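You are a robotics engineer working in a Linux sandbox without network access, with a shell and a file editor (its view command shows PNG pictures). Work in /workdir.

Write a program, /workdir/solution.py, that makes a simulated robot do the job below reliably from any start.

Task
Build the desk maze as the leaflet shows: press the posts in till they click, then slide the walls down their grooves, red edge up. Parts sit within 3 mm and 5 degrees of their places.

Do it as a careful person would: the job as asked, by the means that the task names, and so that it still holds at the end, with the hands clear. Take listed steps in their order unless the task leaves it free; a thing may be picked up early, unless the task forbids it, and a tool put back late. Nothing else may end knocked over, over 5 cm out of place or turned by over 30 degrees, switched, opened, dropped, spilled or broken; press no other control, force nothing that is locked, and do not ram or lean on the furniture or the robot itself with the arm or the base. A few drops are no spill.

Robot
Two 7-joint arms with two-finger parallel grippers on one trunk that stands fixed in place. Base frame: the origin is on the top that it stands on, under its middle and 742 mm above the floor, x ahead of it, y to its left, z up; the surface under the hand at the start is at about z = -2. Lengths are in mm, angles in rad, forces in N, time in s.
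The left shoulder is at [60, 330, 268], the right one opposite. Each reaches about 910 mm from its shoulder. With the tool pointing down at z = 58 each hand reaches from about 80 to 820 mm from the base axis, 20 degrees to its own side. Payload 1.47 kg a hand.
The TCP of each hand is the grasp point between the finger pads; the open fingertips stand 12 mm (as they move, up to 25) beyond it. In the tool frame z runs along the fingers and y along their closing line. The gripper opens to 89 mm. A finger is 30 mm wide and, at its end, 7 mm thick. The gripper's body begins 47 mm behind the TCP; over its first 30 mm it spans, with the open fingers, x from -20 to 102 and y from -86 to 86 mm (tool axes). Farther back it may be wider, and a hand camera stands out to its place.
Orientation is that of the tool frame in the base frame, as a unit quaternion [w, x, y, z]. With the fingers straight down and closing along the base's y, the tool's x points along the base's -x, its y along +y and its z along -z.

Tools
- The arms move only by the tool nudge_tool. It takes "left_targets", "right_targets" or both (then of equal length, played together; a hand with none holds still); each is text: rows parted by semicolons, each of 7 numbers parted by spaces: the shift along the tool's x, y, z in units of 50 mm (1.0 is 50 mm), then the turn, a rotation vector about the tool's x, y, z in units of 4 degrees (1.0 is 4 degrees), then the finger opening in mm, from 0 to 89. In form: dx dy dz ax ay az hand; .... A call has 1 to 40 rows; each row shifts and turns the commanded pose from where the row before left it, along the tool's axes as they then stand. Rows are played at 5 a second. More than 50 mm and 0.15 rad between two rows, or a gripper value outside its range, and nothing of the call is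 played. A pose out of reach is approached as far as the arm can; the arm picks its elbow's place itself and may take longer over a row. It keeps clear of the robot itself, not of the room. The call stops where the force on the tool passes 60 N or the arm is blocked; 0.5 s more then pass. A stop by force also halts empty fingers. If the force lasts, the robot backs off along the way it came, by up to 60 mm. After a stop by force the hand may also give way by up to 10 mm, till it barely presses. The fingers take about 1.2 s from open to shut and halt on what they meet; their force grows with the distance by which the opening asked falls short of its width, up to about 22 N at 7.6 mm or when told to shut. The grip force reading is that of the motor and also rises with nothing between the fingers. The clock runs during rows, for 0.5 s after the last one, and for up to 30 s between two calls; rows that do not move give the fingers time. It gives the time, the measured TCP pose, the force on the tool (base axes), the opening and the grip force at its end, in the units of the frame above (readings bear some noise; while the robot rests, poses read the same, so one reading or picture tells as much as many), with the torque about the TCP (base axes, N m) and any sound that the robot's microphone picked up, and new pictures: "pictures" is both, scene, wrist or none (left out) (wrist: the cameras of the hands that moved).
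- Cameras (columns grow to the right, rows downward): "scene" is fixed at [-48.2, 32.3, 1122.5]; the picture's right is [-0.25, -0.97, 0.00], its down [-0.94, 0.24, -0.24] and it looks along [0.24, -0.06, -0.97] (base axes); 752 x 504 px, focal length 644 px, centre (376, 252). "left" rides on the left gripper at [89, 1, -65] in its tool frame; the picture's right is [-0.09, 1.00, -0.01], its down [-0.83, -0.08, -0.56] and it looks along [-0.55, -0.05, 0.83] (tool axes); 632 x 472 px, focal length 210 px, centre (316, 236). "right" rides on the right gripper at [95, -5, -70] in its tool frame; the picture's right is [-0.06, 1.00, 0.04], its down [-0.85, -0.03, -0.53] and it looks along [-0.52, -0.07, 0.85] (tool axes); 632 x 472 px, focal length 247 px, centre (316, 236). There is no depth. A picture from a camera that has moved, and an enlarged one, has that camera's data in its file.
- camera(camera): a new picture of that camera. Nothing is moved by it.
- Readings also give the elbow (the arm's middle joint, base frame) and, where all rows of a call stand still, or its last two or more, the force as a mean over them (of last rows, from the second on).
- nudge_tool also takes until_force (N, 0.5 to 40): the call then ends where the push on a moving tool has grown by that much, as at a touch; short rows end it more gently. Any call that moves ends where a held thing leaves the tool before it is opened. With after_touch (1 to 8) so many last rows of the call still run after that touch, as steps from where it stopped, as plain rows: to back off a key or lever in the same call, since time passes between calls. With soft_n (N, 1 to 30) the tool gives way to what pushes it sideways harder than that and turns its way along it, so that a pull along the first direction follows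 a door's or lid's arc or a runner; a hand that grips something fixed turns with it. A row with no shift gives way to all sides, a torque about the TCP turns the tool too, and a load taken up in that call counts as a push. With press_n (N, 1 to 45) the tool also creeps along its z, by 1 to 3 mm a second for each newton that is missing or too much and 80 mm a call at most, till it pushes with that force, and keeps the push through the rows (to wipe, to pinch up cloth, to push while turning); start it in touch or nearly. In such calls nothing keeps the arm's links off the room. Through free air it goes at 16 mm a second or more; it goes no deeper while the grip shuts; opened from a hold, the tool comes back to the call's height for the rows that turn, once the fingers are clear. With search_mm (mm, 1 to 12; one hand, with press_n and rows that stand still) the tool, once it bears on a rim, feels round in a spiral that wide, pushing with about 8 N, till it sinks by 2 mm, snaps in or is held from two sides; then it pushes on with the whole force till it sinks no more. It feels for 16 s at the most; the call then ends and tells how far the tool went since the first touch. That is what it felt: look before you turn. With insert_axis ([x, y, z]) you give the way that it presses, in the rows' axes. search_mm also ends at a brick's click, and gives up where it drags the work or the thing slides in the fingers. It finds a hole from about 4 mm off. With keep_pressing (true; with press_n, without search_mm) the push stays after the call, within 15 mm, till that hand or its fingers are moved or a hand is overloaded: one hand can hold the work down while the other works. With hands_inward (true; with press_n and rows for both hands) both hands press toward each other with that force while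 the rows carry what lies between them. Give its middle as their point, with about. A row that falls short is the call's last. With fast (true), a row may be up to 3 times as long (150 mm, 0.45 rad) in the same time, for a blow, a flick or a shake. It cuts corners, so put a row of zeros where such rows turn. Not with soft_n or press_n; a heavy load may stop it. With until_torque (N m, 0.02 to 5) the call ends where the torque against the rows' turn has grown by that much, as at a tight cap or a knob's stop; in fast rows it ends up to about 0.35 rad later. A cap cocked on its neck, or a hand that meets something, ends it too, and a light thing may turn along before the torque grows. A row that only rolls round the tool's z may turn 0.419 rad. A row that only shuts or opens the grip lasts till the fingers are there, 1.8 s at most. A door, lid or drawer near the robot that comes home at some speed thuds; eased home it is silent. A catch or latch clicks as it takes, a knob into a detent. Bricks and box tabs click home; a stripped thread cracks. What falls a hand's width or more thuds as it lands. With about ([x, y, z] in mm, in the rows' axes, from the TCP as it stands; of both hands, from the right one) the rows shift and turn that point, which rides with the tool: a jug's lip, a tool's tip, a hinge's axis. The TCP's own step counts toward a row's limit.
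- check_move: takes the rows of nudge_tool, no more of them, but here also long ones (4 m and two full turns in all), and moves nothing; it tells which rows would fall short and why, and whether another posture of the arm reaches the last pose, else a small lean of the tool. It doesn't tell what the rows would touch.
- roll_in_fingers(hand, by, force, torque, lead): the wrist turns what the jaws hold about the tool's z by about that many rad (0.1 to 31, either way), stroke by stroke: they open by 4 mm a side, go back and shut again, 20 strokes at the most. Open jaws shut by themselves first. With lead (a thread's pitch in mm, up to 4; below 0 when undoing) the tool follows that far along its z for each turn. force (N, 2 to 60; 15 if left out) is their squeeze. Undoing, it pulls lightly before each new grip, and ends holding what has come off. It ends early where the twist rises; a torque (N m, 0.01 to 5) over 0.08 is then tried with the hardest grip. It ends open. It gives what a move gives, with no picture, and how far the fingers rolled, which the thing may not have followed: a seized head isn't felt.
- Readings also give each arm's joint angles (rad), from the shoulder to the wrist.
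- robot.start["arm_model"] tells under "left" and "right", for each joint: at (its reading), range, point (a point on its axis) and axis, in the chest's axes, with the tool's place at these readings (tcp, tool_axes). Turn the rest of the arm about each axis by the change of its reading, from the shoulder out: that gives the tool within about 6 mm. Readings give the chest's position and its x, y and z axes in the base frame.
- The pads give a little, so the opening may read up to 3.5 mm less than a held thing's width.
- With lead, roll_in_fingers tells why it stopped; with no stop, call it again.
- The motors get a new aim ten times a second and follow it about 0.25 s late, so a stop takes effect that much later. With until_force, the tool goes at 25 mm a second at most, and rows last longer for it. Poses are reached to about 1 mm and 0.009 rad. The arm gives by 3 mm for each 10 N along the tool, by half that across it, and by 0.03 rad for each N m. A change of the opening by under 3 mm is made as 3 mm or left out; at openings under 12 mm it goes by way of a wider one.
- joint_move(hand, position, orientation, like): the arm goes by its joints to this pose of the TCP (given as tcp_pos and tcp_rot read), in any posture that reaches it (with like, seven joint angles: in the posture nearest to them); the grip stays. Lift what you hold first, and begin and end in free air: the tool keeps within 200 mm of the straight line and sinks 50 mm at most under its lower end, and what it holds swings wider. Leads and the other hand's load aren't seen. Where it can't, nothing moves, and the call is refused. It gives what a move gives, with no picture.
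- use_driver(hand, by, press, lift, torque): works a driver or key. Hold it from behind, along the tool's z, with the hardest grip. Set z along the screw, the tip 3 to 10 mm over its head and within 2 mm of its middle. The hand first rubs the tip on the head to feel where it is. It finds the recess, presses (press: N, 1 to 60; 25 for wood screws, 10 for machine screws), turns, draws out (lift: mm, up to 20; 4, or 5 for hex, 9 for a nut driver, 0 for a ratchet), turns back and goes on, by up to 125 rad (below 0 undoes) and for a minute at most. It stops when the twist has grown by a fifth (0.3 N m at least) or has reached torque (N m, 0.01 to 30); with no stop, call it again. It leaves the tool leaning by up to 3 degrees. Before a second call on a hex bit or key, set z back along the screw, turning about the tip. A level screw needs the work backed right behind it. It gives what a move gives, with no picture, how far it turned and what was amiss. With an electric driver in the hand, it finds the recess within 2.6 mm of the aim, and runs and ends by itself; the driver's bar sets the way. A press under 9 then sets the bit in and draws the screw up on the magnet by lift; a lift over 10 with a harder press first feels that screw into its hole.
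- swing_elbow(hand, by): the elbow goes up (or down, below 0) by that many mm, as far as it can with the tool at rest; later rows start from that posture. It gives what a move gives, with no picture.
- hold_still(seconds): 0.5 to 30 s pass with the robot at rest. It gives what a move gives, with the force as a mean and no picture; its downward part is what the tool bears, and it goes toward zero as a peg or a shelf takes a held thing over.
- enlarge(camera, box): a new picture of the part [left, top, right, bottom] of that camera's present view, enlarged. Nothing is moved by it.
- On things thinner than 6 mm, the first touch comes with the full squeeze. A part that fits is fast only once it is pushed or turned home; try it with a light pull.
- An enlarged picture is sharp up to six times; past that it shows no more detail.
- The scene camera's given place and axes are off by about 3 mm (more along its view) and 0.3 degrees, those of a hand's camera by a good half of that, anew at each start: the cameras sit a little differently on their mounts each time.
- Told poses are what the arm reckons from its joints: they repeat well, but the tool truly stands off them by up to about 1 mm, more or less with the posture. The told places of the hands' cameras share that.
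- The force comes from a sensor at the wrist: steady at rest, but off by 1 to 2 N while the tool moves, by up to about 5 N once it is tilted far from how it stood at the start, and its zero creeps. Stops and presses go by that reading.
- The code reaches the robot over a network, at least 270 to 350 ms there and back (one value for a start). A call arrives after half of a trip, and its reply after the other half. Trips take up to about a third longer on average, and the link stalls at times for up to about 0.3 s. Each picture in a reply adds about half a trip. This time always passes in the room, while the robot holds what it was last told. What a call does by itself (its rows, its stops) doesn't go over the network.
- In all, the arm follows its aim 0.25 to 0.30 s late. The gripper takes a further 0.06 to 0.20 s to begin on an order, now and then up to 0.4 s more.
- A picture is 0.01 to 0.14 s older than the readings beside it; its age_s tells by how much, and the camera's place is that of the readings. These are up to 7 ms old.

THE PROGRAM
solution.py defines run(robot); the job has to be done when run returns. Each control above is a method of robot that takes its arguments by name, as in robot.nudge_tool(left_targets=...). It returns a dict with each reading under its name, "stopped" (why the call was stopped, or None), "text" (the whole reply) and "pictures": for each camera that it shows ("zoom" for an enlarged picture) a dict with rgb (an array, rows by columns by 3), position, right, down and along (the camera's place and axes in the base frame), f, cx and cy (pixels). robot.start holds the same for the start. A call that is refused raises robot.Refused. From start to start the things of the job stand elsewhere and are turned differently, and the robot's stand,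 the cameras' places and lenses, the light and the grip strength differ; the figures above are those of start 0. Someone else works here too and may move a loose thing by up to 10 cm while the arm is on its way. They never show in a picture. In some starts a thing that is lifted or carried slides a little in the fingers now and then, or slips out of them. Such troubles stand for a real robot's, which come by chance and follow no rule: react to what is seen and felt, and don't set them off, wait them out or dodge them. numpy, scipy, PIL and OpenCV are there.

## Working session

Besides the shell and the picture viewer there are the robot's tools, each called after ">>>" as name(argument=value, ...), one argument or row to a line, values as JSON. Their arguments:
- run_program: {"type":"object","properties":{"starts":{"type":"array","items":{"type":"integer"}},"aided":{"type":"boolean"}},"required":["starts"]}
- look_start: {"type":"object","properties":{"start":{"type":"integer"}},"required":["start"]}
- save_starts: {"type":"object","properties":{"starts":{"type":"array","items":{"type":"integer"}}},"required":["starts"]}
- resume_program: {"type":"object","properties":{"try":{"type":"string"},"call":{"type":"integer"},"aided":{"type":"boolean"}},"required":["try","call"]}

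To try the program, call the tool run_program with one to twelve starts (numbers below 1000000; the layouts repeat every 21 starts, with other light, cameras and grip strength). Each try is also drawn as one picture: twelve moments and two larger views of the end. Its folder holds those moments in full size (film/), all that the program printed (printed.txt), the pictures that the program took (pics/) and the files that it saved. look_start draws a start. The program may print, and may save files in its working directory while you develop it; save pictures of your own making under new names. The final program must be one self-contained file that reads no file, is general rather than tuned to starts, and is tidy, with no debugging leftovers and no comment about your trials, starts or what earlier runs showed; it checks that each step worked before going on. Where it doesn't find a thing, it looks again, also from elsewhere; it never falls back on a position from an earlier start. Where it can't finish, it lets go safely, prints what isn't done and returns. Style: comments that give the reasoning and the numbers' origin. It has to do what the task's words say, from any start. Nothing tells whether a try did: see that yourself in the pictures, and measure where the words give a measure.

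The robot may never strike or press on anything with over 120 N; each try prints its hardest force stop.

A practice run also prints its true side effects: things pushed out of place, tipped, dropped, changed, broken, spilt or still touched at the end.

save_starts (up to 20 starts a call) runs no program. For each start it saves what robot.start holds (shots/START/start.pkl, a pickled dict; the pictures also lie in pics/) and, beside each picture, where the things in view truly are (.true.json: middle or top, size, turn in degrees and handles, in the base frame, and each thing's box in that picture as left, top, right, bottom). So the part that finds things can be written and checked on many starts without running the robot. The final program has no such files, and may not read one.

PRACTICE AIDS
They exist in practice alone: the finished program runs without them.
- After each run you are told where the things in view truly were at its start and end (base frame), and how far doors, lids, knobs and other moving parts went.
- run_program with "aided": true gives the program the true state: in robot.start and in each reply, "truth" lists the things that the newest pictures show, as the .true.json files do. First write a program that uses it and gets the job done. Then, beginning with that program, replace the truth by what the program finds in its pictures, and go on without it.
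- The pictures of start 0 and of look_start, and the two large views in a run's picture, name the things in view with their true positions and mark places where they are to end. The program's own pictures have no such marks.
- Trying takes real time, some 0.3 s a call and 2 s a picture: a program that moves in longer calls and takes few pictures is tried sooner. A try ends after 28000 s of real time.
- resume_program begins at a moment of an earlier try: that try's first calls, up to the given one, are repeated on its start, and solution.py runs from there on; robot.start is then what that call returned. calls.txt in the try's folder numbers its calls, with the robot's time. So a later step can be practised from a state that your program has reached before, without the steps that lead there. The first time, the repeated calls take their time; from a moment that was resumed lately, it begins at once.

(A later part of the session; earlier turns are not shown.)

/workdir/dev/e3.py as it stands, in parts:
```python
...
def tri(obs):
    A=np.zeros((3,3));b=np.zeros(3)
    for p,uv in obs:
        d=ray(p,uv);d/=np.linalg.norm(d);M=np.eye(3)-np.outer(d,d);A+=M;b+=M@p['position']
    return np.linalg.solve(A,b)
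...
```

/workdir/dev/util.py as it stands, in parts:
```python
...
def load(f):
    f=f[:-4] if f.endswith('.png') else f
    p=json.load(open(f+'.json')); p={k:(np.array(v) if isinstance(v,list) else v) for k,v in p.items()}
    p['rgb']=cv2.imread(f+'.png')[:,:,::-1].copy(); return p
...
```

>>> run_program(
  starts=[32,33,34,35,36,37,38,39,40,41],
  aided=true,
)

```text
start 32: the program ran to its end; ended at 56 s after 30 calls; force stops 0; side effects: none; picture: runs/010_start32/film.png
truly, at the start (base frame, mm): short wall middle [125.0, 141.0, 9.0], turned 74.0 degrees; short wall middle [498.0, -239.0, 9.0], turned -168.0 degrees; short wall middle [324.0, 319.0, 9.0], turned 30.0 degrees; short wall middle [301.0, -221.0, 9.0], turned -98.0 degrees; short wall middle [166.0, 284.0, 9.0], turned -20.0 degrees; short wall middle [146.0, 23.0, 9.0], turned 151.0 degrees; short wall middle [479.0, 532.0, 9.0], turned 151.0 degrees; short wall middle [492.0, -293.0, 9.0], turned 7.0 degrees; short wall middle [260.0, 488.0, 9.0], turned 8.0 degrees; short wall middle [456.0, -411.0, 9.0], turned 72.0 degrees; short wall middle [555.0, 329.0, 9.0], turned 115.0 degrees; short wall middle [353.0, -455.0, 9.0], turned 177.0 degrees; grooved post middle [475.0, 296.0, -3.0], turned 152.0 degrees; grooved post middle [480.0, 227.0, -3.0], turned 93.0 degrees; grooved post middle [553.0, 403.0, -3.0], turned -28.0 degrees; grooved post middle [554.0, 243.0, -3.0], turned 43.0 degrees
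truly, at the end (base frame, mm): short wall middle [125.0, 141.0, 9.0], turned 74.0 degrees; short wall middle [498.0, -239.0, 9.0], turned -168.0 degrees; short wall middle [324.0, 319.0, 9.0], turned 30.0 degrees; short wall middle [301.0, -221.0, 9.0], turned -98.0 degrees; short wall middle [166.0, 284.0, 9.0], turned -20.0 degrees; short wall middle [146.0, 23.0, 9.0], turned 151.0 degrees; short wall middle [492.0, -293.0, 9.0], turned 7.0 degrees; short wall middle [260.0, 488.0, 9.0], turned 8.0 degrees; short wall middle [456.0, -411.0, 9.0], turned 72.0 degrees; short wall middle [555.0, 329.0, 9.0], turned 115.0 degrees; short wall middle [353.0, -455.0, 9.0], turned 177.0 degrees; grooved post middle [475.0, 296.0, -3.0], turned 152.0 degrees; grooved post middle [480.0, 227.0, -3.0], turned 93.0 degrees; grooved post middle [553.0, 403.0, -3.0], turned -28.0 degrees; grooved post middle [554.0, 243.0, -3.0], turned 43.0 degrees; grooved post middle [95.0, -190.0, -3.0], turned -162.0 degrees

start 33: the program ran to its end; ended at 57 s after 30 calls; force stops 0; side effects: none; picture: runs/010_start33/film.png
truly, at the start (base frame, mm): short wall middle [486.0, 339.0, 12.0], turned 51.0 degrees; short wall middle [244.0, -267.0, 12.0], turned -77.0 degrees; short wall middle [211.0, 437.0, 12.0], turned 112.0 degrees; short wall middle [132.0, 13.0, 12.0], turned 162.0 degrees; short wall middle [104.0, 181.0, 12.0], turned 72.0 degrees; short wall middle [538.0, -273.0, 12.0], turned -124.0 degrees; short wall middle [371.0, 456.0, 12.0], turned 44.0 degrees; short wall middle [322.0, -224.0, 12.0], turned 4.0 degrees; short wall middle [367.0, 296.0, 12.0], turned 19.0 degrees; short wall middle [46.0, -230.0, 12.0], turned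 39.0 degrees; short wall middle [488.0, 243.0, 12.0], turned -158.0 degrees; short wall middle [359.0, -295.0, 12.0], turned -123.0 degrees; grooved post middle [218.0, 288.0, -1.0], turned -139.0 degrees; grooved post middle [285.0, 265.0, -1.0], turned -170.0 degrees; grooved post middle [356.0, 248.0, -1.0], turned 166.0 degrees; grooved post middle [183.0, 223.0, -1.0], turned 173.0 degrees
truly, at the end (base frame, mm): short wall middle [486.0, 339.0, 12.0], turned 51.0 degrees; short wall middle [244.0, -267.0, 12.0], turned -77.0 degrees; short wall middle [211.0, 437.0, 12.0], turned 112.0 degrees; short wall middle [132.0, 13.0, 12.0], turned 162.0 degrees; short wall middle [104.0, 181.0, 12.0], turned 72.0 degrees; short wall middle [538.0, -273.0, 12.0], turned -124.0 degrees; short wall middle [371.0, 456.0, 12.0], turned 44.0 degrees; short wall middle [322.0, -224.0, 12.0], turned 4.0 degrees; short wall middle [367.0, 296.0, 12.0], turned 19.0 degrees; short wall middle [46.0, -230.0, 12.0], turned 39.0 degrees; short wall middle [488.0, 243.0, 12.0], turned -158.0 degrees; short wall middle [359.0, -295.0, 12.0], turned -123.0 degrees; grooved post middle [218.0, 288.0, -1.0], turned -139.0 degrees; grooved post middle [285.0, 265.0, -1.0], turned -170.0 degrees; grooved post middle [356.0, 248.0, -1.0], turned 166.0 degrees; grooved post middle [183.0, 223.0, -1.0], turned 173.0 degrees

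start 34: the program ran to its end; ended at 59 s after 30 calls; force stops 0; side effects: none; picture: runs/010_start34/film.png
truly, at the start (base frame, mm): short wall middle [121.0, -46.0, 11.0], turned 2.0 degrees; short wall middle [205.0, -348.0, 11.0], turned -100.0 degrees; short wall middle [166.0, 93.0, 11.0], turned -75.0 degrees; short wall middle [298.0, -352.0, 11.0], turned 176.0 degrees; short wall middle [79.0, 228.0, 11.0], turned -140.0 degrees; short wall middle [322.0, -405.0, 11.0], turned -157.0 degrees; short wall middle [484.0, -6.0, 11.0], turned 80.0 degrees; short wall middle [82.0, -205.0, 11.0], turned 89.0 degrees; short wall middle [366.0, 152.0, 11.0], turned 151.0 degrees; short wall middle [132.0, -148.0, 11.0], turned 86.0 degrees; short wall middle [536.0, 122.0, 11.0], turned -2.0 degrees; short wall middle [451.0, -489.0, 11.0], turned -4.0 degrees; grooved post middle [327.0, 118.0, -2.0], turned 24.0 degrees; grooved post middle [442.0, 103.0, -2.0], turned -52.0 degrees; grooved post middle [339.0, 338.0, -2.0], turned 44.0 degrees; grooved post middle [280.0, 239.0, -2.0], turned -136.0 degrees
truly, at the end (base frame, mm): short wall middle [121.0, -46.0, 11.0], turned 2.0 degrees; short wall middle [205.0, -348.0, 11.0], turned -100.0 degrees; short wall middle [166.0, 93.0, 11.0], turned -75.0 degrees; short wall middle [298.0, -352.0, 11.0], turned 176.0 degrees; short wall middle [79.0, 228.0, 11.0], turned -140.0 degrees; short wall middle [322.0, -405.0, 11.0], turned -157.0 degrees; short wall middle [484.0, -6.0, 11.0], turned 80.0 degrees; short wall middle [82.0, -205.0, 11.0], turned 89.0 degrees; short wall middle [366.0, 152.0, 11.0], turned 151.0 degrees; short wall middle [132.0, -148.0, 11.0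], turned 86.0 degrees; short wall middle [536.0, 122.0, 11.0], turned -2.0 degrees; short wall middle [451.0, -489.0, 11.0], turned -4.0 degrees; grooved post middle [327.0, 118.0, -2.0], turned 24.0 degrees; grooved post middle [442.0, 103.0, -2.0], turned -52.0 degrees; grooved post middle [339.0, 338.0, -2.0], turned 44.0 degrees; grooved post middle [280.0, 239.0, -2.0], turned -136.0 degrees

start 35: the program ran to its end; ended at 55 s after 30 calls; force stops 0; side effects: none; picture: runs/010_start35/film.png
truly, at the start (base frame, mm): short wall middle [197.0, 320.0, 10.0], turned 49.0 degrees; short wall middle [448.0, -200.0, 10.0], turned 29.0 degrees; short wall middle [19.0, 186.0, 10.0], turned -40.0 degrees; short wall middle [266.0, -197.0, 10.0], turned 173.0 degrees; short wall middle [318.0, 566.0, 10.0], turned -94.0 degrees; short wall middle [364.0, -162.0, 10.0], turned -94.0 degrees; short wall middle [294.0, 311.0, 10.0], turned 151.0 degrees; short wall middle [309.0, -434.0, 10.0], turned -6.0 degrees; short wall middle [198.0, -324.0, 10.0], turned -102.0 degrees; short wall middle [399.0, 366.0, 10.0], turned 114.0 degrees; short wall middle [476.0, -39.0, 10.0], turned -82.0 degrees; grooved post middle [485.0, 380.0, -2.0], turned 40.0 degrees; grooved post middle [127.0, 150.0, -2.0], turned -49.0 degrees; grooved post middle [442.0, 168.0, -2.0], turned 91.0 degrees; grooved post middle [440.0, 442.0, -2.0], turned -36.0 degrees; grooved post middle [430.0, -384.0, -2.0], turned -51.0 degrees
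truly, at the end (base frame, mm): short wall middle [197.0, 320.0, 10.0], turned 49.0 degrees; short wall middle [448.0, -200.0, 10.0], turned 29.0 degrees; short wall middle [19.0, 186.0, 10.0], turned -40.0 degrees; short wall middle [266.0, -197.0, 10.0], turned 173.0 degrees; short wall middle [318.0, 566.0, 10.0], turned -94.0 degrees; short wall middle [364.0, -162.0, 10.0], turned -94.0 degrees; short wall middle [294.0, 311.0, 10.0], turned 151.0 degrees; short wall middle [309.0, -434.0, 10.0], turned -6.0 degrees; short wall middle [198.0, -324.0, 10.0], turned -102.0 degrees; short wall middle [399.0, 366.0, 10.0], turned 114.0 degrees; short wall middle [476.0, -39.0, 10.0], turned -82.0 degrees; grooved post middle [485.0, 380.0, -2.0], turned 40.0 degrees; grooved post middle [127.0, 150.0, -2.0], turned -49.0 degrees; grooved post middle [442.0, 168.0, -2.0], turned 91.0 degrees; grooved post middle [440.0, 442.0, -2.0], turned -36.0 degrees; grooved post middle [430.0, -384.0, -2.0], turned -51.0 degrees

start 36: the program ran to its end; ended at 57 s after 30 calls; force stops 0; side effects: none; picture: runs/010_start36/film.png
truly, at the start (base frame, mm): short wall middle [391.0, 656.0, 9.0], turned 11.0 degrees; short wall middle [460.0, -111.0, 9.0], turned 124.0 degrees; short wall middle [73.0, 234.0, 9.0], turned 35.0 degrees; short wall middle [459.0, -219.0, 9.0], turned -124.0 degrees; short wall middle [561.0, 494.0, 9.0], turned 98.0 degrees; short wall middle [64.0, -106.0, 9.0], turned -49.0 degrees; short wall middle [120.0, 182.0, 9.0], turned -84.0 degrees; short wall middle [379.0, 454.0, 9.0], turned 89.0 degrees; short wall middle [120.0, -6.0, 9.0], turned -152.0 degrees; short wall middle [257.0, -279.0, 9.0],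 turned 28.0 degrees; grooved post middle [486.0, 340.0, -2.0], turned -43.0 degrees; grooved post middle [517.0, 574.0, -2.0], turned -7.0 degrees; grooved post middle [446.0, 441.0, -2.0], turned -132.0 degrees; grooved post middle [193.0, 493.0, -2.0], turned 46.0 degrees; grooved post middle [370.0, -24.0, -2.0], turned -57.0 degrees; grooved post middle [353.0, -213.0, 1.0], turned -88.0 degrees
truly, at the end (base frame, mm): short wall middle [391.0, 656.0, 9.0], turned 11.0 degrees; short wall middle [460.0, -111.0, 9.0], turned 124.0 degrees; short wall middle [73.0, 234.0, 9.0], turned 35.0 degrees; short wall middle [459.0, -219.0, 9.0], turned -124.0 degrees; short wall middle [561.0, 494.0, 9.0], turned 98.0 degrees; short wall middle [64.0, -106.0, 9.0], turned -49.0 degrees; short wall middle [120.0, 182.0, 9.0], turned -84.0 degrees; short wall middle [379.0, 454.0, 9.0], turned 89.0 degrees; short wall middle [120.0, -6.0, 9.0], turned -152.0 degrees; short wall middle [257.0, -279.0, 9.0], turned 28.0 degrees; grooved post middle [486.0, 340.0, -2.0], turned -43.0 degrees; grooved post middle [517.0, 574.0, -2.0], turned -7.0 degrees; grooved post middle [446.0, 441.0, -2.0], turned -132.0 degrees; grooved post middle [370.0, -24.0, -2.0], turned -57.0 degrees; grooved post middle [353.0, -213.0, 1.0], turned -88.0 degrees; grooved post middle [406.0, -269.0, -2.0], turned -95.0 degrees

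start 37: the program ran to its end; ended at 54 s after 30 calls; force stops 0; side effects: none; picture: runs/010_start37/film.png
truly, at the start (base frame, mm): short wall middle [169.0, 85.0, 14.0], turned 90.0 degrees; short wall middle [345.0, 397.0, 14.0], turned 18.0 degrees; short wall middle [304.0, -200.0, 14.0], turned -93.0 degrees; short wall middle [378.0, -123.0, 14.0], turned -130.0 degrees; short wall middle [405.0, 326.0, 14.0], turned 146.0 degrees; short wall middle [456.0, -109.0, 14.0], turned 136.0 degrees; short wall middle [248.0, 527.0, 14.0], turned -173.0 degrees; short wall middle [82.0, -107.0, 14.0], turned 147.0 degrees; short wall middle [467.0, 326.0, 14.0], turned -100.0 degrees; short wall middle [546.0, -342.0, 14.0], turned -175.0 degrees; grooved post middle [264.0, 358.0, 2.0], turned -76.0 degrees; grooved post middle [561.0, 506.0, 2.0], turned 79.0 degrees; grooved post middle [469.0, 540.0, 2.0], turned -76.0 degrees; grooved post middle [532.0, 368.0, 2.0], turned -15.0 degrees; grooved post middle [539.0, -190.0, 2.0], turned 16.0 degrees; grooved post middle [350.0, -346.0, 2.0], turned 159.0 degrees
truly, at the end (base frame, mm): short wall middle [169.0, 85.0, 14.0], turned 90.0 degrees; short wall middle [345.0, 397.0, 14.0], turned 18.0 degrees; short wall middle [304.0, -200.0, 14.0], turned -93.0 degrees; short wall middle [378.0, -123.0, 14.0], turned -130.0 degrees; short wall middle [405.0, 326.0, 14.0], turned 146.0 degrees; short wall middle [456.0, -109.0, 14.0], turned 136.0 degrees; short wall middle [248.0, 527.0, 14.0], turned -173.0 degrees; short wall middle [82.0, -107.0, 14.0], turned 147.0 degrees; short wall middle [467.0, 326.0, 14.0], turned -100.0 degrees; short wall middle [546.0,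 -342.0, 14.0], turned -175.0 degrees; grooved post middle [264.0, 358.0, 2.0], turned -76.0 degrees; grooved post middle [561.0, 506.0, 2.0], turned 79.0 degrees; grooved post middle [469.0, 540.0, 2.0], turned -76.0 degrees; grooved post middle [532.0, 368.0, 2.0], turned -15.0 degrees; grooved post middle [539.0, -190.0, 2.0], turned 16.0 degrees; grooved post middle [350.0, -346.0, 2.0], turned 159.0 degrees

start 38: the program ran to its end; ended at 61 s after 30 calls; force stops 0; side effects: none; picture: runs/010_start38/film.png
truly, at the start (base frame, mm): short wall middle [634.0, 306.0, 9.0], turned 59.0 degrees; short wall middle [179.0, -289.0, 9.0], turned -122.0 degrees; short wall middle [209.0, 296.0, 9.0], turned -97.0 degrees; short wall middle [256.0, -324.0, 9.0], turned 70.0 degrees; short wall middle [374.0, 141.0, 9.0], turned -51.0 degrees; short wall middle [148.0, 200.0, 9.0], turned 138.0 degrees; short wall middle [310.0, -288.0, 9.0], turned -93.0 degrees; short wall middle [380.0, 405.0, 9.0], turned 49.0 degrees; short wall middle [430.0, -289.0, 9.0], turned -90.0 degrees; short wall middle [580.0, 341.0, 9.0], turned 69.0 degrees; short wall middle [501.0, -331.0, 9.0], turned -11.0 degrees; grooved post middle [469.0, 144.0, -2.0], turned -10.0 degrees; grooved post middle [298.0, 147.0, -2.0], turned 31.0 degrees; grooved post middle [524.0, 173.0, -2.0], turned 141.0 degrees; grooved post middle [271.0, 291.0, -2.0], turned 49.0 degrees; grooved post middle [427.0, -371.0, -2.0], turned -19.0 degrees
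truly, at the end (base frame, mm): short wall middle [634.0, 306.0, 9.0], turned 59.0 degrees; short wall middle [179.0, -289.0, 9.0], turned -122.0 degrees; short wall middle [209.0, 296.0, 9.0], turned -97.0 degrees; short wall middle [256.0, -324.0, 9.0], turned 70.0 degrees; short wall middle [374.0, 141.0, 9.0], turned -51.0 degrees; short wall middle [105.0, -159.0, 9.0], turned 165.0 degrees; short wall middle [148.0, 200.0, 9.0], turned 138.0 degrees; short wall middle [310.0, -288.0, 9.0], turned -93.0 degrees; short wall middle [380.0, 405.0, 9.0], turned 49.0 degrees; short wall middle [430.0, -289.0, 9.0], turned -90.0 degrees; short wall middle [580.0, 341.0, 9.0], turned 69.0 degrees; short wall middle [501.0, -331.0, 9.0], turned -11.0 degrees; grooved post middle [469.0, 144.0, -2.0], turned -10.0 degrees; grooved post middle [298.0, 147.0, -2.0], turned 31.0 degrees; grooved post middle [524.0, 173.0, -2.0], turned 141.0 degrees; grooved post middle [271.0, 291.0, -2.0], turned 49.0 degrees

start 39: the program ran to its end; ended at 60 s after 30 calls; force stops 0; side effects: none; picture: runs/010_start39/film.png
truly, at the start (base frame, mm): short wall middle [133.0, 176.0, 12.0], turned 91.0 degrees; short wall middle [379.0, -428.0, 12.0], turned -53.0 degrees; short wall middle [470.0, 517.0, 12.0], turned 82.0 degrees; short wall middle [576.0, -258.0, 12.0], turned 65.0 degrees; short wall middle [236.0, 329.0, 12.0], turned 131.0 degrees; short wall middle [93.0, -169.0, 12.0], turned -105.0 degrees; short wall middle [354.0, 310.0, 12.0], turned -106.0 degrees; short wall middle [177.0, -398.0, 12.0], turned 8.0 degrees; short wall middle [422.0, 308.0, 12.0], turned -108.0 degrees; short wall middle [271.0, -240.0, 12.0],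 turned 23.0 degrees; short wall middle [586.0, 382.0, 12.0], turned -68.0 degrees; short wall middle [587.0, -355.0, 12.0], turned -111.0 degrees; grooved post middle [586.0, 261.0, 1.0], turned 89.0 degrees; grooved post middle [522.0, 110.0, -1.0], turned -42.0 degrees; grooved post middle [222.0, 230.0, -1.0], turned 44.0 degrees; grooved post middle [503.0, 421.0, -1.0], turned -73.0 degrees
truly, at the end (base frame, mm): short wall middle [133.0, 176.0, 12.0], turned 91.0 degrees; short wall middle [379.0, -428.0, 12.0], turned -53.0 degrees; short wall middle [470.0, 517.0, 12.0], turned 82.0 degrees; short wall middle [576.0, -258.0, 12.0], turned 65.0 degrees; short wall middle [236.0, 329.0, 12.0], turned 131.0 degrees; short wall middle [93.0, -169.0, 12.0], turned -105.0 degrees; short wall middle [354.0, 310.0, 12.0], turned -106.0 degrees; short wall middle [177.0, -398.0, 12.0], turned 8.0 degrees; short wall middle [422.0, 308.0, 12.0], turned -108.0 degrees; short wall middle [271.0, -240.0, 12.0], turned 23.0 degrees; short wall middle [586.0, 382.0, 12.0], turned -68.0 degrees; short wall middle [587.0, -355.0, 12.0], turned -111.0 degrees; grooved post middle [586.0, 261.0, 1.0], turned 89.0 degrees; grooved post middle [522.0, 110.0, -1.0], turned -42.0 degrees; grooved post middle [222.0, 230.0, -1.0], turned 44.0 degrees; grooved post middle [503.0, 421.0, -1.0], turned -73.0 degrees

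start 40: the program ran to its end; ended at 56 s after 30 calls; force stops 0; side effects: none; picture: runs/010_start40/film.png
truly, at the start (base frame, mm): short wall middle [228.0, 292.0, 12.0], turned -162.0 degrees; short wall middle [463.0, -183.0, 12.0], turned 123.0 degrees; short wall middle [102.0, 150.0, 12.0], turned -23.0 degrees; short wall middle [333.0, -178.0, 12.0], turned 137.0 degrees; short wall middle [446.0, 296.0, 12.0], turned -79.0 degrees; short wall middle [117.0, -55.0, 12.0], turned 112.0 degrees; short wall middle [113.0, 462.0, 12.0], turned -180.0 degrees; short wall middle [379.0, -442.0, 12.0], turned 34.0 degrees; short wall middle [308.0, 313.0, 12.0], turned -113.0 degrees; short wall middle [227.0, -250.0, 12.0], turned 77.0 degrees; short wall middle [479.0, 393.0, 12.0], turned 84.0 degrees; short wall middle [515.0, -397.0, 12.0], turned -29.0 degrees; grooved post middle [214.0, 361.0, -1.0], turned -178.0 degrees; grooved post middle [373.0, 468.0, 2.0], turned 89.0 degrees; grooved post middle [387.0, 375.0, -1.0], turned 4.0 degrees; grooved post middle [401.0, 276.0, -1.0], turned 21.0 degrees
truly, at the end (base frame, mm): short wall middle [228.0, 292.0, 12.0], turned -162.0 degrees; short wall middle [463.0, -183.0, 12.0], turned 123.0 degrees; short wall middle [102.0, 150.0, 12.0], turned -23.0 degrees; short wall middle [333.0, -178.0, 12.0], turned 137.0 degrees; short wall middle [446.0, 296.0, 12.0], turned -79.0 degrees; short wall middle [117.0, -55.0, 12.0], turned 112.0 degrees; short wall middle [379.0, -442.0, 12.0], turned 34.0 degrees; short wall middle [308.0, 313.0, 12.0], turned -113.0 degrees; short wall middle [227.0, -250.0, 12.0], turned 77.0 degrees; short wall middle [479.0, 393.0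, 12.0], turned 84.0 degrees; short wall middle [515.0, -397.0, 12.0], turned -29.0 degrees; grooved post middle [214.0, 361.0, -1.0], turned -178.0 degrees; grooved post middle [373.0, 468.0, 2.0], turned 89.0 degrees; grooved post middle [387.0, 375.0, -1.0], turned 4.0 degrees; grooved post middle [401.0, 276.0, -1.0], turned 21.0 degrees; grooved post middle [158.0, -45.0, -1.0], turned 144.0 degrees

start 41: the program ran to its end; ended at 58 s after 30 calls; force stops 0; side effects: none; picture: runs/010_start41/film.png
truly, at the start (base frame, mm): short wall middle [307.0, -463.0, 12.0], turned 3.0 degrees; short wall middle [434.0, 359.0, 12.0], turned -9.0 degrees; short wall middle [476.0, -426.0, 12.0], turned -64.0 degrees; short wall middle [207.0, 325.0, 12.0], turned -61.0 degrees; short wall middle [180.0, -54.0, 12.0], turned -68.0 degrees; short wall middle [55.0, 190.0, 12.0], turned 97.0 degrees; short wall middle [112.0, -127.0, 12.0], turned -166.0 degrees; short wall middle [344.0, 279.0, 12.0], turned 176.0 degrees; short wall middle [196.0, -363.0, 12.0], turned 130.0 degrees; short wall middle [135.0, 117.0, 12.0], turned 150.0 degrees; short wall middle [452.0, -192.0, 12.0], turned -28.0 degrees; grooved post middle [464.0, 185.0, 0.0], turned -174.0 degrees; grooved post middle [325.0, 415.0, 3.0], turned -97.0 degrees; grooved post middle [375.0, 470.0, 0.0], turned 96.0 degrees; grooved post middle [437.0, 304.0, 0.0], turned 22.0 degrees; grooved post middle [489.0, -129.0, 0.0], turned 176.0 degrees
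truly, at the end (base frame, mm): short wall middle [307.0, -463.0, 12.0], turned 3.0 degrees; short wall middle [434.0, 359.0, 12.0], turned -9.0 degrees; short wall middle [476.0, -426.0, 12.0], turned -64.0 degrees; short wall middle [207.0, 325.0, 12.0], turned -61.0 degrees; short wall middle [180.0, -54.0, 12.0], turned -68.0 degrees; short wall middle [55.0, 190.0, 12.0], turned 97.0 degrees; short wall middle [112.0, -127.0, 12.0], turned -166.0 degrees; short wall middle [344.0, 279.0, 12.0], turned 176.0 degrees; short wall middle [135.0, 117.0, 12.0], turned 150.0 degrees; short wall middle [452.0, -192.0, 12.0], turned -28.0 degrees; grooved post middle [464.0, 185.0, 0.0], turned -174.0 degrees; grooved post middle [325.0, 415.0, 3.0], turned -97.0 degrees; grooved post middle [375.0, 470.0, 0.0], turned 96.0 degrees; grooved post middle [437.0, 304.0, 0.0], turned 22.0 degrees; grooved post middle [489.0, -129.0, 0.0], turned 176.0 degrees; grooved post middle [510.0, -242.0, 0.0], turned 10.0 degrees
```

```bash
cd /workdir; mkdir -p data; for d in runs/009_* runs/010_*; do cp $d/log.pkl data/s${d##*start}.pkl; done; cat > dev/m2.py <<'E'
import pickle,sys,numpy as np,cv2
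out,cols,sc=sys.argv[1],int(sys.argv[2]),float(sys.argv[3]); keys=sys.argv[4].split(','); ims=[]
for s in eval(sys.argv[5]):
    L=pickle.load(open(f'/workdir/data/s{s}.pkl','rb'))
    for k in keys:
        im=cv2.resize(L[k]['rgb'][::-1,::-1,::-1].copy(),None,fx=sc,fy=sc,interpolation=cv2.INTER_AREA); cv2.putText(im,f'{s} {k}',(4,14),0,0.45,(0,255,255),1); ims.append(im)
while len(ims)%cols: ims.append(ims[0]*0)
cv2.imwrite(out,np.vstack([np.hstack(ims[k:k+cols]) for k in range(0,len(ims),cols)]))
E
python3 dev/m2.py view/a.png 5 0.6 right_leafz "range(21,41)"; python3 dev/m2.py view/b.png 3 0.9 left_v2,left_v1,right_v2,right_v1,right_c180,right_p1 "[25]"; df -h /workdir | tail -1
```

```text
/dev/vda        252G  2.3G   79G   3% /
```

View /workdir/view/a.png

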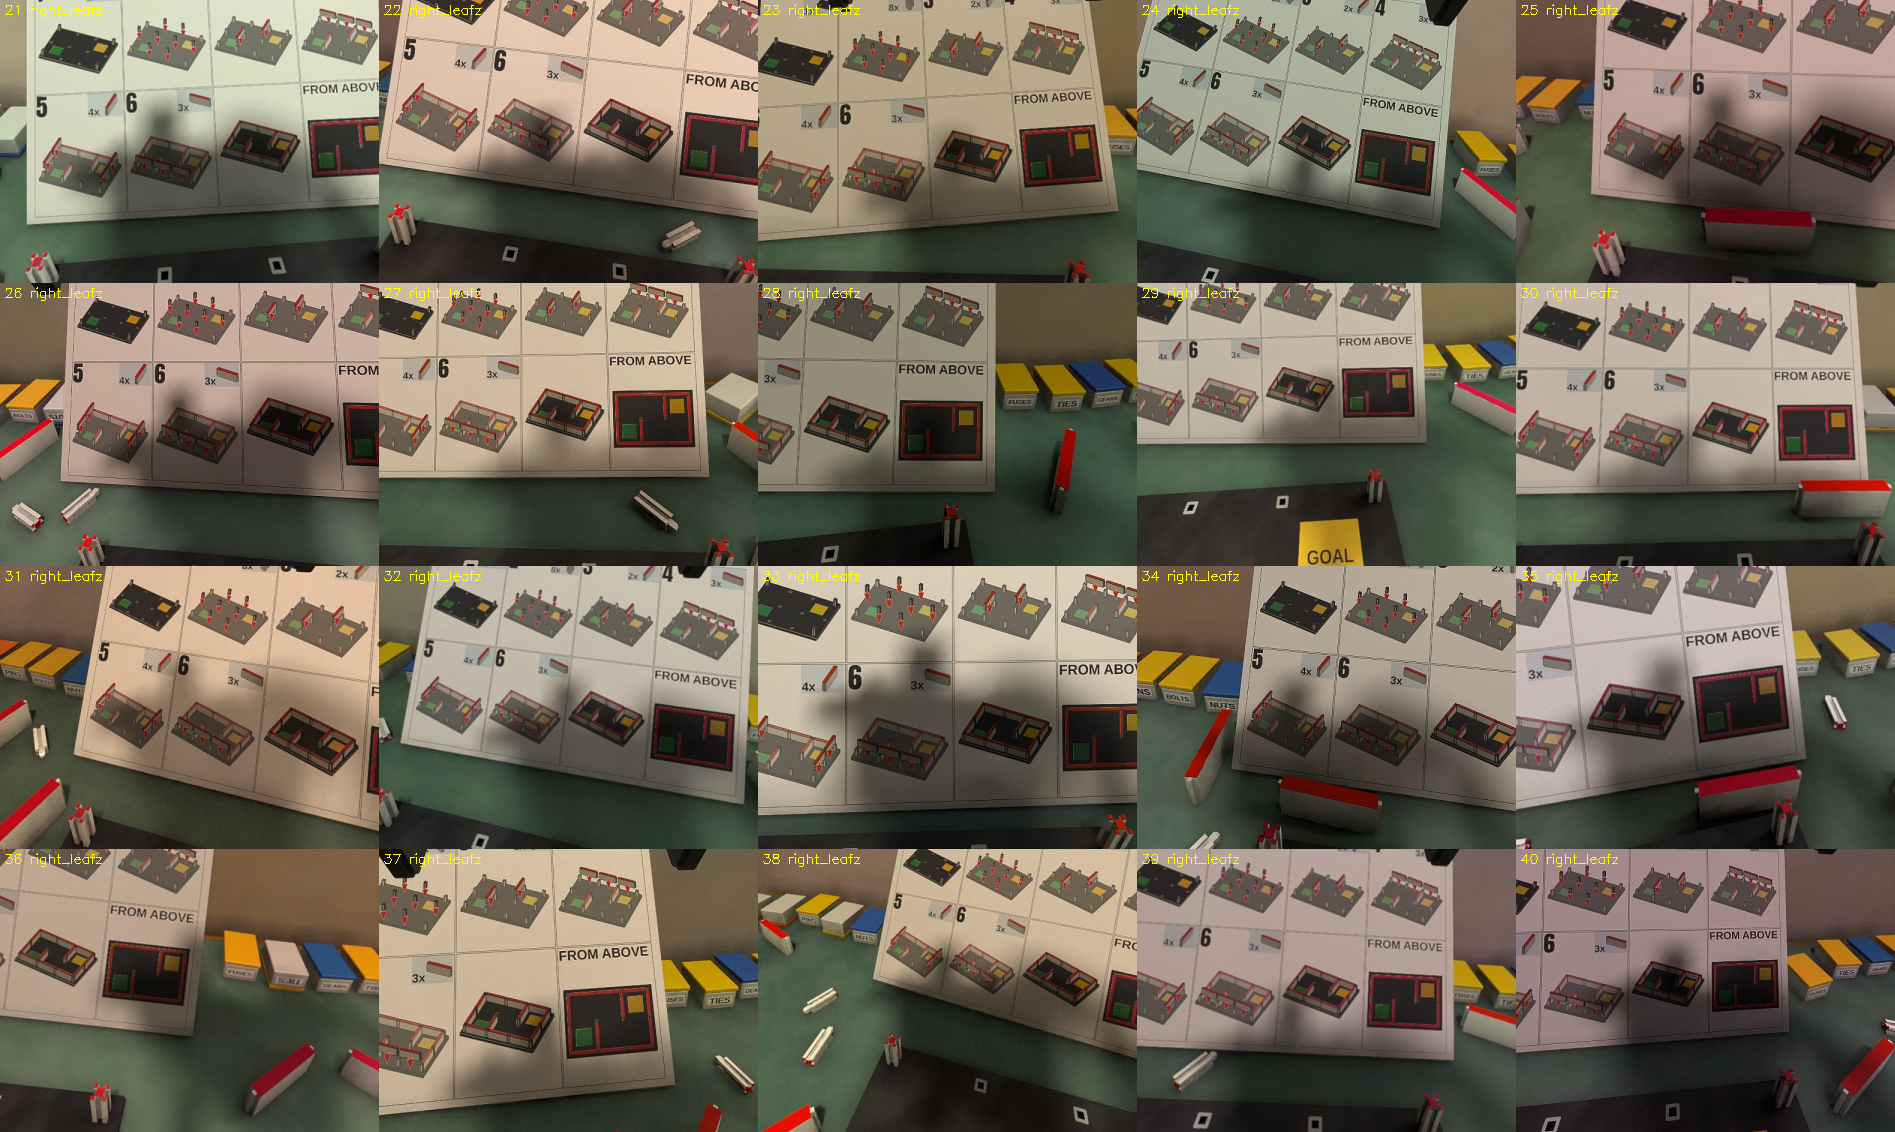

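View /workdir/view/b.png

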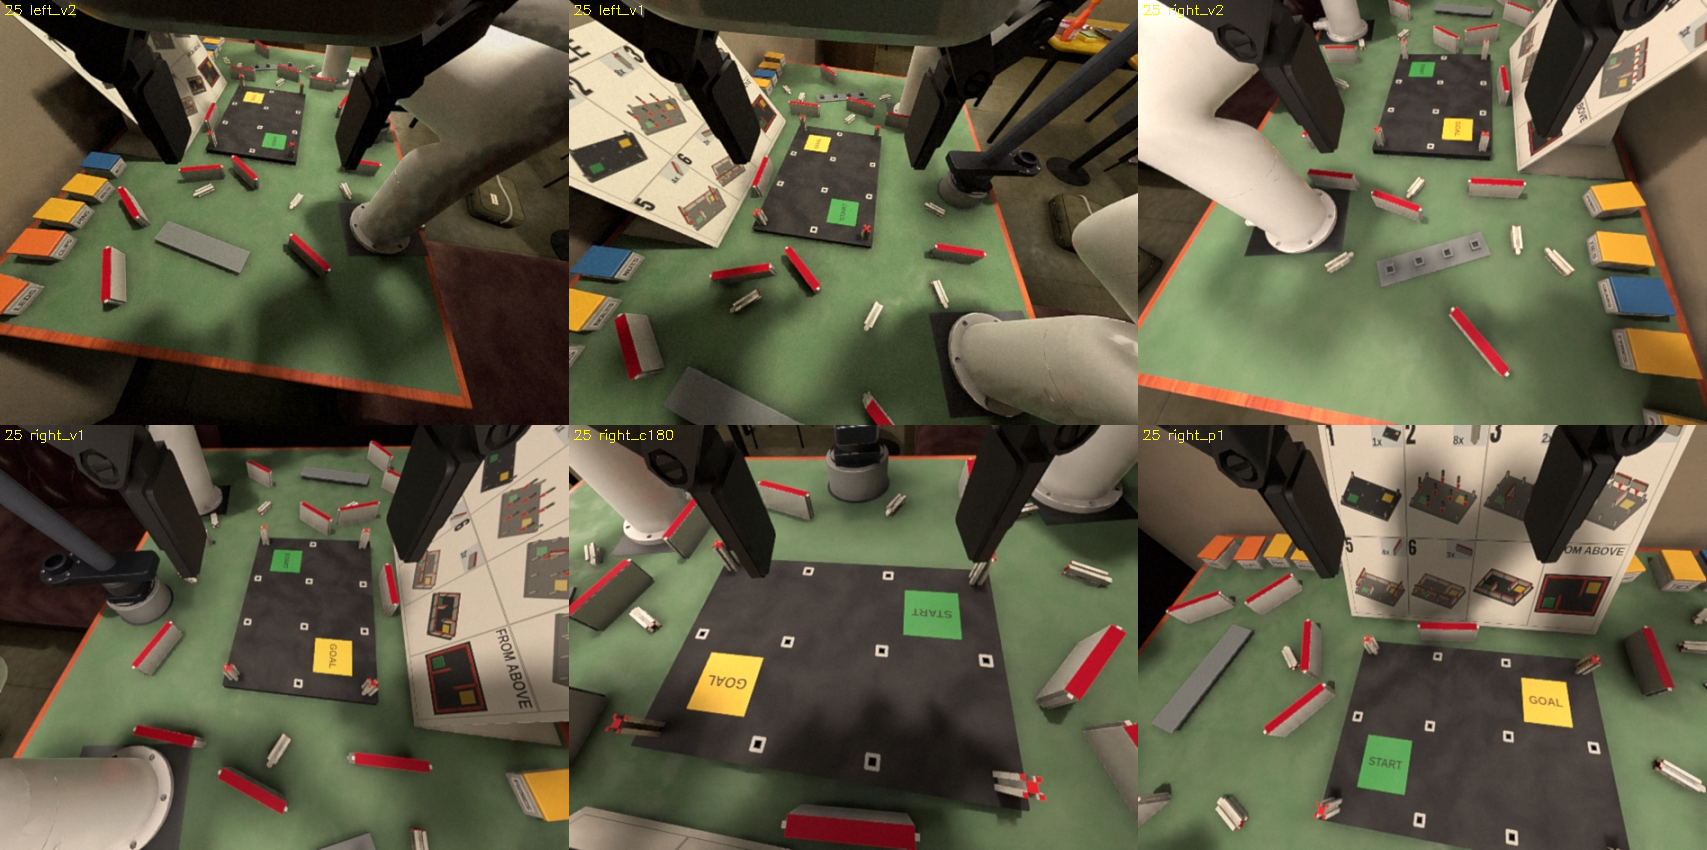

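```bash
cd /workdir; mkdir -p src; cat > src/p1_base.py <<'E'
"""Build the desk maze: eight posts into their sockets, then the walls into the grooves.

The hand cameras find the board, the leaflet and the loose parts. Posts lie flat, so
one hand picks a post up and the other takes it by its red end and presses it in.
Walls stand red edge up and go straight from the table into their grooves. Every part
is looked at before it is gripped, in the hand, and again where it has been put.

Units are mm, rad, N and s. Poses are 4 x 4 matrices in the base frame.
"""
import itertools

import cv2
import numpy as np
from scipy import ndimage
from scipy.optimize import least_squares
from scipy.spatial.transform import Rotation

HANDS = ("left", "right")
SIDE = {"left": 1, "right": -1}
OTHER = {"left": "right", "right": "left"}
UP = np.array([0.0, 0.0, 1.0])
DEG = np.pi / 180

# The kit at scale 1, as measured in enlarged pictures. The real kit is a few percent
# larger or smaller as a whole; its scale is taken from the pitch of the sockets.
PITCH = 96.0
WIDTH = 12.0        # of posts and of walls
HEIGHT = 36.0       # of walls, and of posts without their peg
PEG = 8.0           # length of the peg
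CORE = 6.0          # width of the peg, which is the post's core between its grooves
GROOVE = 4.6
CAP = 0.6           # thickness of the red layer
WALL_BODY = 82.8
WALL_LENGTH = 88.8  # with both tongues
TONGUE = 3.6
BOARD_THICK = 15.0
BOARD_RIM = 12.0    # from the outer sockets to the board's edge
LABEL = 48.0        # side of the START and GOAL squares

# Nodes of the grid are (column, row), seen as on the leaflet: START lies in the cell
# at the front left, GOAL in that at the back right. The corner posts come fitted.
NODES = [(i, j) for j in range(3) for i in range(4)]
CORNERS = [(0, 0), (3, 0), (0, 2), (3, 2)]
EDGES = [(a, b) for a, b in itertools.combinations(NODES, 2)
         if abs(a[0] - b[0]) + abs(a[1] - b[1]) == 1]


class Trouble(Exception):
    """A step has not worked; whoever catches this looks afresh and tries again."""


# --------------------------------------------------------------------------- geometry

def unit(v):
    return v / np.maximum(np.linalg.norm(v, axis=-1, keepdims=True), 1e-12)


def rotation(vector):
    return cv2.Rodrigues(np.asarray(vector, float))[0]


def rotation_vector(matrix):
    return Rotation.from_matrix(matrix[:3, :3]).as_rotvec()


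def pose(position=(0, 0, 0), axes=np.eye(3)):
    result = np.eye(4)
    result[:3, :3], result[:3, 3] = axes, position
    return result


def shift(x=0.0, y=0.0, z=0.0):
    return pose((x, y, z))


def turn(x=0.0, y=0.0, z=0.0):
    return pose(axes=rotation((x, y, z)))


def inverse(frame):
    return pose(-frame[:3, 3] @ frame[:3, :3], frame[:3, :3].T)


def apply(frame, points):
    return np.asarray(points, float) @ frame[:3, :3].T + frame[:3, 3]


def bearing(vector):
    return np.arctan2(vector[1], vector[0])


def wrap(angle, period=2 * np.pi):
    return (angle + period / 2) % period - period / 2


def apart(a, b):
    """Level distance between the origins of two poses."""
    return np.linalg.norm(a[:2, 3] - b[:2, 3])


def downward(position, heading, lean=0.0):
    """Tool pose with the fingers down and the camera behind them, facing `heading`.

    A positive lean swings the fingertips toward the camera's side.
    """
    return shift(*position) @ turn(z=heading) @ turn(y=np.pi + lean)


def box(x, y, z):
    """A box as [low corner, high corner]; a number is a centred size, a pair a range."""
    return np.array([(-v / 2, v / 2) if np.isscalar(v) else sorted(v) for v in (x, y, z)], float).T


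def corners(bounds):
    return np.array(list(itertools.product(*bounds.T)))


def box_distance(points, bounds):
    """Signed distance of points from a box, negative inside."""
    out = np.maximum(bounds[0] - points, points - bounds[1])
    return np.linalg.norm(np.maximum(out, 0), axis=-1) + np.minimum(out.max(-1), 0)


def fingertip(opening):
    """How far the fingertips stand beyond the TCP.

    The fingers ride on 55 mm links: 12 mm when wide open, 25 mm when nearly shut.
    """
    return np.sqrt(55.0 ** 2 - (opening / 2 - 9) ** 2) - 30.3


E
cat > src/p2_view.py <<'E'
# --------------------------------------------------------------------------- pictures

class View:
    """A picture with its camera. `correction` mends the camera's told pose."""

    def __init__(self, picture, correction=np.eye(4)):
        axes = np.column_stack([picture[k] for k in ("right", "down", "along")])
        self.told = pose(picture["position"], Rotation.from_matrix(axes).as_matrix())
        self.frame = self.told @ correction
        self.rgb = np.asarray(picture["rgb"], np.float32)
        self.f = picture["f"]
        self.centre = np.array([picture["cx"], picture["cy"]]) - 0.5  # as array indices
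        self.hand = self.tool = None
        self.screens = []  # (pose, box) of the fingers, which hide what is behind them

    @property
    def eye(self):
        return self.frame[:3, 3]

    def project(self, points):
        local = apply(inverse(self.frame), points)
        return self.centre + self.f * local[..., :2] / np.maximum(local[..., 2:], 1.0)

    def on_level(self, pixels, z):
        """Where the rays through these pixels meet the level plane at height z."""
        flat = (np.asarray(pixels, float) - self.centre) / self.f
        rays = flat @ self.frame[:3, :2].T + self.frame[:3, 2]
        return self.eye + rays * (z - self.eye[2]) / np.minimum(rays[..., 2:], -1e-3)

    def pixels_per_mm(self, point):
        return self.f / max(apply(inverse(self.frame), point)[2], 1.0)

    def hidden(self, points, solids):
        """Which points have one of the solids, (pose, box), between them and the camera."""
        result = np.zeros(len(points), bool)
        for frame, bounds in solids:
            start = apply(inverse(frame), points)
            way = apply(inverse(frame), self.eye) - start + 1e-9
            a, b = (bounds[0] + 0.03 - start) / way, (bounds[1] - 0.03 - start) / way
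            enter, leave = np.minimum(a, b).max(1), np.maximum(a, b).min(1)
            result |= (enter < leave) & (leave > 0) & (enter < 1)
        return result

    def shows(self, points, solids=(), border=3):
        points = np.atleast_2d(points)
        pixels = self.project(points)
        size = np.array(self.rgb.shape[1::-1])
        inside = ((pixels >= border) & (pixels < size - 1 - border)).all(1)
        return inside & ~self.hidden(points, [*self.screens, *solids])

    def flattened(self, plane, half, step):
        """The picture as it lies on the x-y plane of a pose, `half` to either side.

        Columns run along x and rows along y, `step` mm apart. Also returns the
        function that takes (column, row) back to the base frame.
        """
        count = np.round(np.broadcast_to(half, 2) / step).astype(int)
        corner = plane @ shift(*(-count * step))
        local = (inverse(self.frame) @ corner)[:3]
        lens = np.array([[self.f, 0, self.centre[0]], [0, self.f, self.centre[1]], [0, 0, 1]])
        warp = lens @ (local[:, [0, 1, 3]] * [step, step, 1])
        columns, rows = (2 * count + 1).tolist()
        image = cv2.warpPerspective(self.rgb, warp, (columns, rows), borderMode=cv2.BORDER_REPLICATE,
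                                    flags=cv2.INTER_LINEAR | cv2.WARP_INVERSE_MAP)
        return image, lambda cell: apply(corner, [cell[0] * step, cell[1] * step, 0])


# Colours are judged by ratios, which shade and exposure leave alone. The 12 grey levels
# added below the line keep the grain of dark places from counting as colour.

def redness(rgb):
    """About 0.7 for the kit's red; orange is marked down by its excess of green over blue."""
    r, g, b = np.moveaxis(rgb, -1, 0)
    return (r - g - np.maximum(g - b, 0)) / (r + 12)


def yellowness(rgb):
    r, g, b = np.moveaxis(rgb, -1, 0)
    return (np.minimum(r, g) - b) / (np.maximum(r, g) + 12)


def greenness(rgb):
    r, g, b = np.moveaxis(rgb, -1, 0)
    return (g - (r + b) / 2) / (g + 12)


def patches(view, mask, z):
    """The mask's blobs as rectangles on the level z: (pose, length, width, fill, pixels)."""
    count, labels, stats, _ = cv2.connectedComponentsWithStats(mask.astype(np.uint8))
    for k in range(1, count):
        left, top, width, height, area = stats[k]
        if area < 20:
            continue
        blob = (labels[top:top + height, left:left + width] == k).astype(np.uint8)
        outline = cv2.findContours(blob, cv2.RETR_EXTERNAL, cv2.CHAIN_APPROX_NONE)[0][0]
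        points = view.on_level(outline[:, 0] + [left, top], z)[:, :2].astype(np.float32)
        (x, y), (a, b), angle = cv2.minAreaRect(points)
        fill = cv2.contourArea(points) / max(a * b, 1e-6)
        if a < b:
            a, b, angle = b, a, angle + 90
        grain = 0.7 / view.pixels_per_mm([x, y, z])  # the outline runs through pixel centres
        colours = view.rgb[top:top + height, left:left + width][blob > 0]
        yield shift(x, y, z) @ turn(z=angle * DEG), a + grain, b + grain, fill, colours


def peak(score):
    """(column, row) of the highest score, refined by parabolas, and that score."""
    row, column = np.add(np.unravel_index(score[1:-1, 1:-1].argmax(), np.subtract(score.shape, 2)), 1)
    lines = score[row, column - 1:column + 2], score[row - 1:row + 2, column]
    finer = [np.clip((a - c) / min(2 * (a - 2 * b + c), -1e-9), -1, 1) for a, b, c in lines]
    return np.array([column, row]) + finer, score[row, column]


E
cat > src/p3_board.py <<'E'
# -------------------------------------------------------------------------- the board

class Board:
    """The socket grid: its origin is the middle of the top face, x runs along the rows."""

    def __init__(self, x, y, z, yaw, scale):
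        self.numbers = np.array([x, y, z, yaw, scale])
        self.frame = shift(x, y, z) @ turn(z=yaw)
        self.z, self.yaw, self.scale = z, yaw, scale
        self.table = z - BOARD_THICK * scale

    def at(self, node, height=0.0):
        """Pose of a node, or of a place between nodes, `height` (at scale 1) over the board."""
        local = np.array([(node[0] - 1.5) * PITCH, (node[1] - 1) * PITCH, height])
        return self.frame @ shift(*(local * self.scale))


def find_board(view, z):
    """A first estimate from the START and GOAL squares, which show at every stage."""
    smooth = cv2.GaussianBlur(view.rgb, (0, 0), 0.8)

    def squares(colour):
        return [(frame, (a + b) / 2) for level in (0.15, 0.25, 0.35)
                for frame, a, b, fill, _ in patches(view, colour(smooth) > level, z)
                if 0.75 * LABEL < b <= a < 1.3 * LABEL and a < 1.2 * b and fill > 0.8]

    best, least = None, 0.25
    for (start, a), (goal, b) in itertools.product(squares(greenness), squares(yellowness)):
        way = (goal - start)[:3, 3]  # two cells along and one back
        scale = np.linalg.norm(way) / (PITCH * np.sqrt(5))
        if not 0.8 < scale < 1.2:
            continue
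        yaw = bearing(way) - np.arctan(0.5)
        misfit = sum(abs(wrap(bearing(f[:, 0]) - yaw, np.pi / 2)) + abs(side / scale / LABEL - 1)
                     for f, side in ((start, a), (goal, b)))
        if misfit < least:
            best, least = Board(*((start + goal)[:3, 3] / 2), yaw, scale), misfit
    return best


def find_mark(view, board, node, filled, reach=7.0):
    """Centre of a socket's white rim or, if filled, of its post's red top; None if unseen."""
    plane = board.at(node, HEIGHT - CAP / 2 if filled else 0.0)
    step = 0.2 * board.scale
    image, to_base = view.flattened(plane, (9 + reach) * board.scale, step)
    x, y = np.abs(np.mgrid[-45:46, -45:46]) * 0.2
    outer, inner = np.maximum(x, y), np.minimum(x, y)
    if filled:  # the core and the four ribs make five red squares
        pattern = (outer <= CORE / 2) | ((inner >= CORE / 2) & (outer <= WIDTH / 2))
        image = np.clip(redness(image), 0.15, 0.6)
    else:
        pattern = (outer > CORE / 2 + 0.3) & (outer <= WIDTH / 2)
        image = np.sqrt(image.mean(2))
    blur = max(0.7 / view.pixels_per_mm(plane[:3, 3]) / step, 1.0)
    pattern = cv2.GaussianBlur(pattern.astype(np.float32), (0, 0), blur)
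    cell, score = peak(cv2.matchTemplate(image, pattern, cv2.TM_CCOEFF_NORMED))
    place = to_base(cell + 45)
    whole = view.shows(place + corners(box(WIDTH + 3, WIDTH + 3, 0)) @ plane[:3, :3].T).all()
    return place if score > 0.72 and whole else None


def calibrate(views, board, touched):
    """Fit the board and both cameras' mounting errors to the sockets seen in `views`.

    The views face opposite ways, so a camera's level offset shows as a disagreement
    between them. Its height offset does not; `touched`, the board's height as felt by
    the fingertips, settles that. Returns the board, the corrections and the misfit.
    """
    sights = []
    for view in views:
        guess = find_board(view, touched) or board
        for node in NODES:
            place = None if node in CORNERS else find_mark(view, guess, node, False)
            if place is not None:
                sights.append((view, node, view.project(place)))
    if min(sum(v is view for v, _, _ in sights) for view in views) < 4:
        raise Trouble("too few sockets are to be seen")

    def corrections(x):
        return {hand: pose(x[k:k + 3], rotation(x[k + 3:k + 6])) for hand, k in zip(HANDS, (4, 10))}

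    def misfit(x):
        grid, mend = Board(x[0], x[1], touched, x[2], x[3]), corrections(x)
        for view in views:
            view.frame = view.told @ mend[view.hand]
        errors = [(view.on_level(pixel, touched) - grid.at(node)[:3, 3])[:2] for view, node, pixel in sights]
        # A sighting is good to 0.2 mm; the mounts are told to about 2 mm and 0.2 degrees.
        return np.r_[np.ravel(errors) / 0.2, x[4:] / np.tile(np.repeat([2.0, 0.2 * DEG], 3), 2)]

    first = np.r_[board.numbers[[0, 1, 3, 4]], np.zeros(12)]
    x = least_squares(misfit, first, loss="soft_l1", f_scale=2.0, x_scale="jac").x
    rest = 0.2 * np.sqrt(np.mean(misfit(x)[:-12] ** 2))
    return Board(x[0], x[1], touched, x[2], x[3]), corrections(x), rest


E
cat > dev/lib.py <<'E'
import glob,pickle,sys,time,json
for _f in sorted(glob.glob('/workdir/src/p*.py')): exec(compile(open(_f).read(),_f,'exec'))
np.set_printoptions(precision=2,suppress=True,linewidth=170)
def data(s):
    L=pickle.load(open(f'/workdir/data/s{s}.pkl','rb')); V={}
    for k,p in L.items():
        if isinstance(p,dict):
            v=View(p); v.hand=k.split('_')[0]; v.tool=pose(*p['tcp']); V[k]=v
            v.screens=[(v.tool,b) for b in finger_boxes(89)] if 'finger_boxes' in globals() else [(v.tool,box(32,(s*43,s*62),(-50,13))) for s in(1,-1)]
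    return L,V
def calib(s):
    L,V=data(s); z=np.mean([L[h+'_touch'][0][2] for h in HANDS])-fingertip(30)
    b=find_board(V['right_p1'],z) or find_board(V['left_p1'],z) or find_board(V['left_v1'],z)
    vs=[V[h+k] for h in HANDS for k in('_c0','_c180')]
    b,c,r=calibrate(vs,b,z)
    for v in V.values(): v.frame=v.told@c[v.hand]
    return L,V,b,c,r
def loadpic(f,c=np.eye(4)):
    f=f[:-4] if f.endswith('.png') else f
    p=json.load(open(f+'.json')); p['rgb']=cv2.imread(f+'.png')[:,:,::-1]; return View(p,c)
def tile(ims,cols,out):
    h=max(i.shape[0] for i in ims); w=max(i.shape[1] for i in ims)
    ims=[cv2.copyMakeBorder(np.ascontiguousarray(np.clip(i,0,255).astype(np.uint8)[:,:,::-1]),0,h-i.shape[0],0,w-i.shape[1],0) for i in ims]
    while len(ims)%cols: ims.append(ims[0]*0)
    cv2.imwrite(out,np.vstack([np.hstack(ims[k:k+cols]) for k in range(0,len(ims),cols)]))
E
cat > dev/t1.py <<'E'
from lib import *
for s in range(21,42):
    L,V=data(s); found=''.join('1' if find_board(v,10) else '.' for k,v in V.items())
    try: L,V,b,c,r=calib(s)
    except Exception as e: print(s,found,repr(e)); continue
    w=[t for t in L['truth'] if t['name']=='short wall'][0]; bt=[t for t in L['truth'] if 'board' in t['name']]
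    print(s,found,b.numbers,'rms %.2f'%r,'dtouch %.1f'%(L['left_touch'][0][2]-L['right_touch'][0][2]),'len %.1f thick %.1f'%(w['size'][0]/b.scale,(b.z-w['foot_top_z'][0])/b.scale),c['left'][:3,3],c['right'][:3,3],[(t['centre'],t['size']) for t in bt])
E
cd dev; python3 t1.py
```

```text
21 ............ AttributeError("'NoneType' object has no attribute 'at'")
22 ............ AttributeError("'NoneType' object has no attribute 'at'")
23 ............ AttributeError("'NoneType' object has no attribute 'at'")
24 ............ AttributeError("'NoneType' object has no attribute 'at'")
25 ............ AttributeError("'NoneType' object has no attribute 'at'")
26 ............ AttributeError("'NoneType' object has no attribute 'at'")
27 ............ AttributeError("'NoneType' object has no attribute 'at'")
28 ............ AttributeError("'NoneType' object has no attribute 'at'")
29 ............ AttributeError("'NoneType' object has no attribute 'at'")
30 ............ AttributeError("'NoneType' object has no attribute 'at'")
31 ............ AttributeError("'NoneType' object has no attribute 'at'")
32 ............ AttributeError("'NoneType' object has no attribute 'at'")
33 ............ AttributeError("'NoneType' object has no attribute 'at'")
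34 ............ AttributeError("'NoneType' object has no attribute 'at'")
35 ............ AttributeError("'NoneType' object has no attribute 'at'")
36 1........... AttributeError("'NoneType' object has no attribute 'at'")
37 ............ AttributeError("'NoneType' object has no attribute 'at'")
38 ............ AttributeError("'NoneType' object has no attribute 'at'")
39 ............ AttributeError("'NoneType' object has no attribute 'at'")
40 ............ AttributeError("'NoneType' object has no attribute 'at'")
41 ............ AttributeError("'NoneType' object has no attribute 'at'")
```

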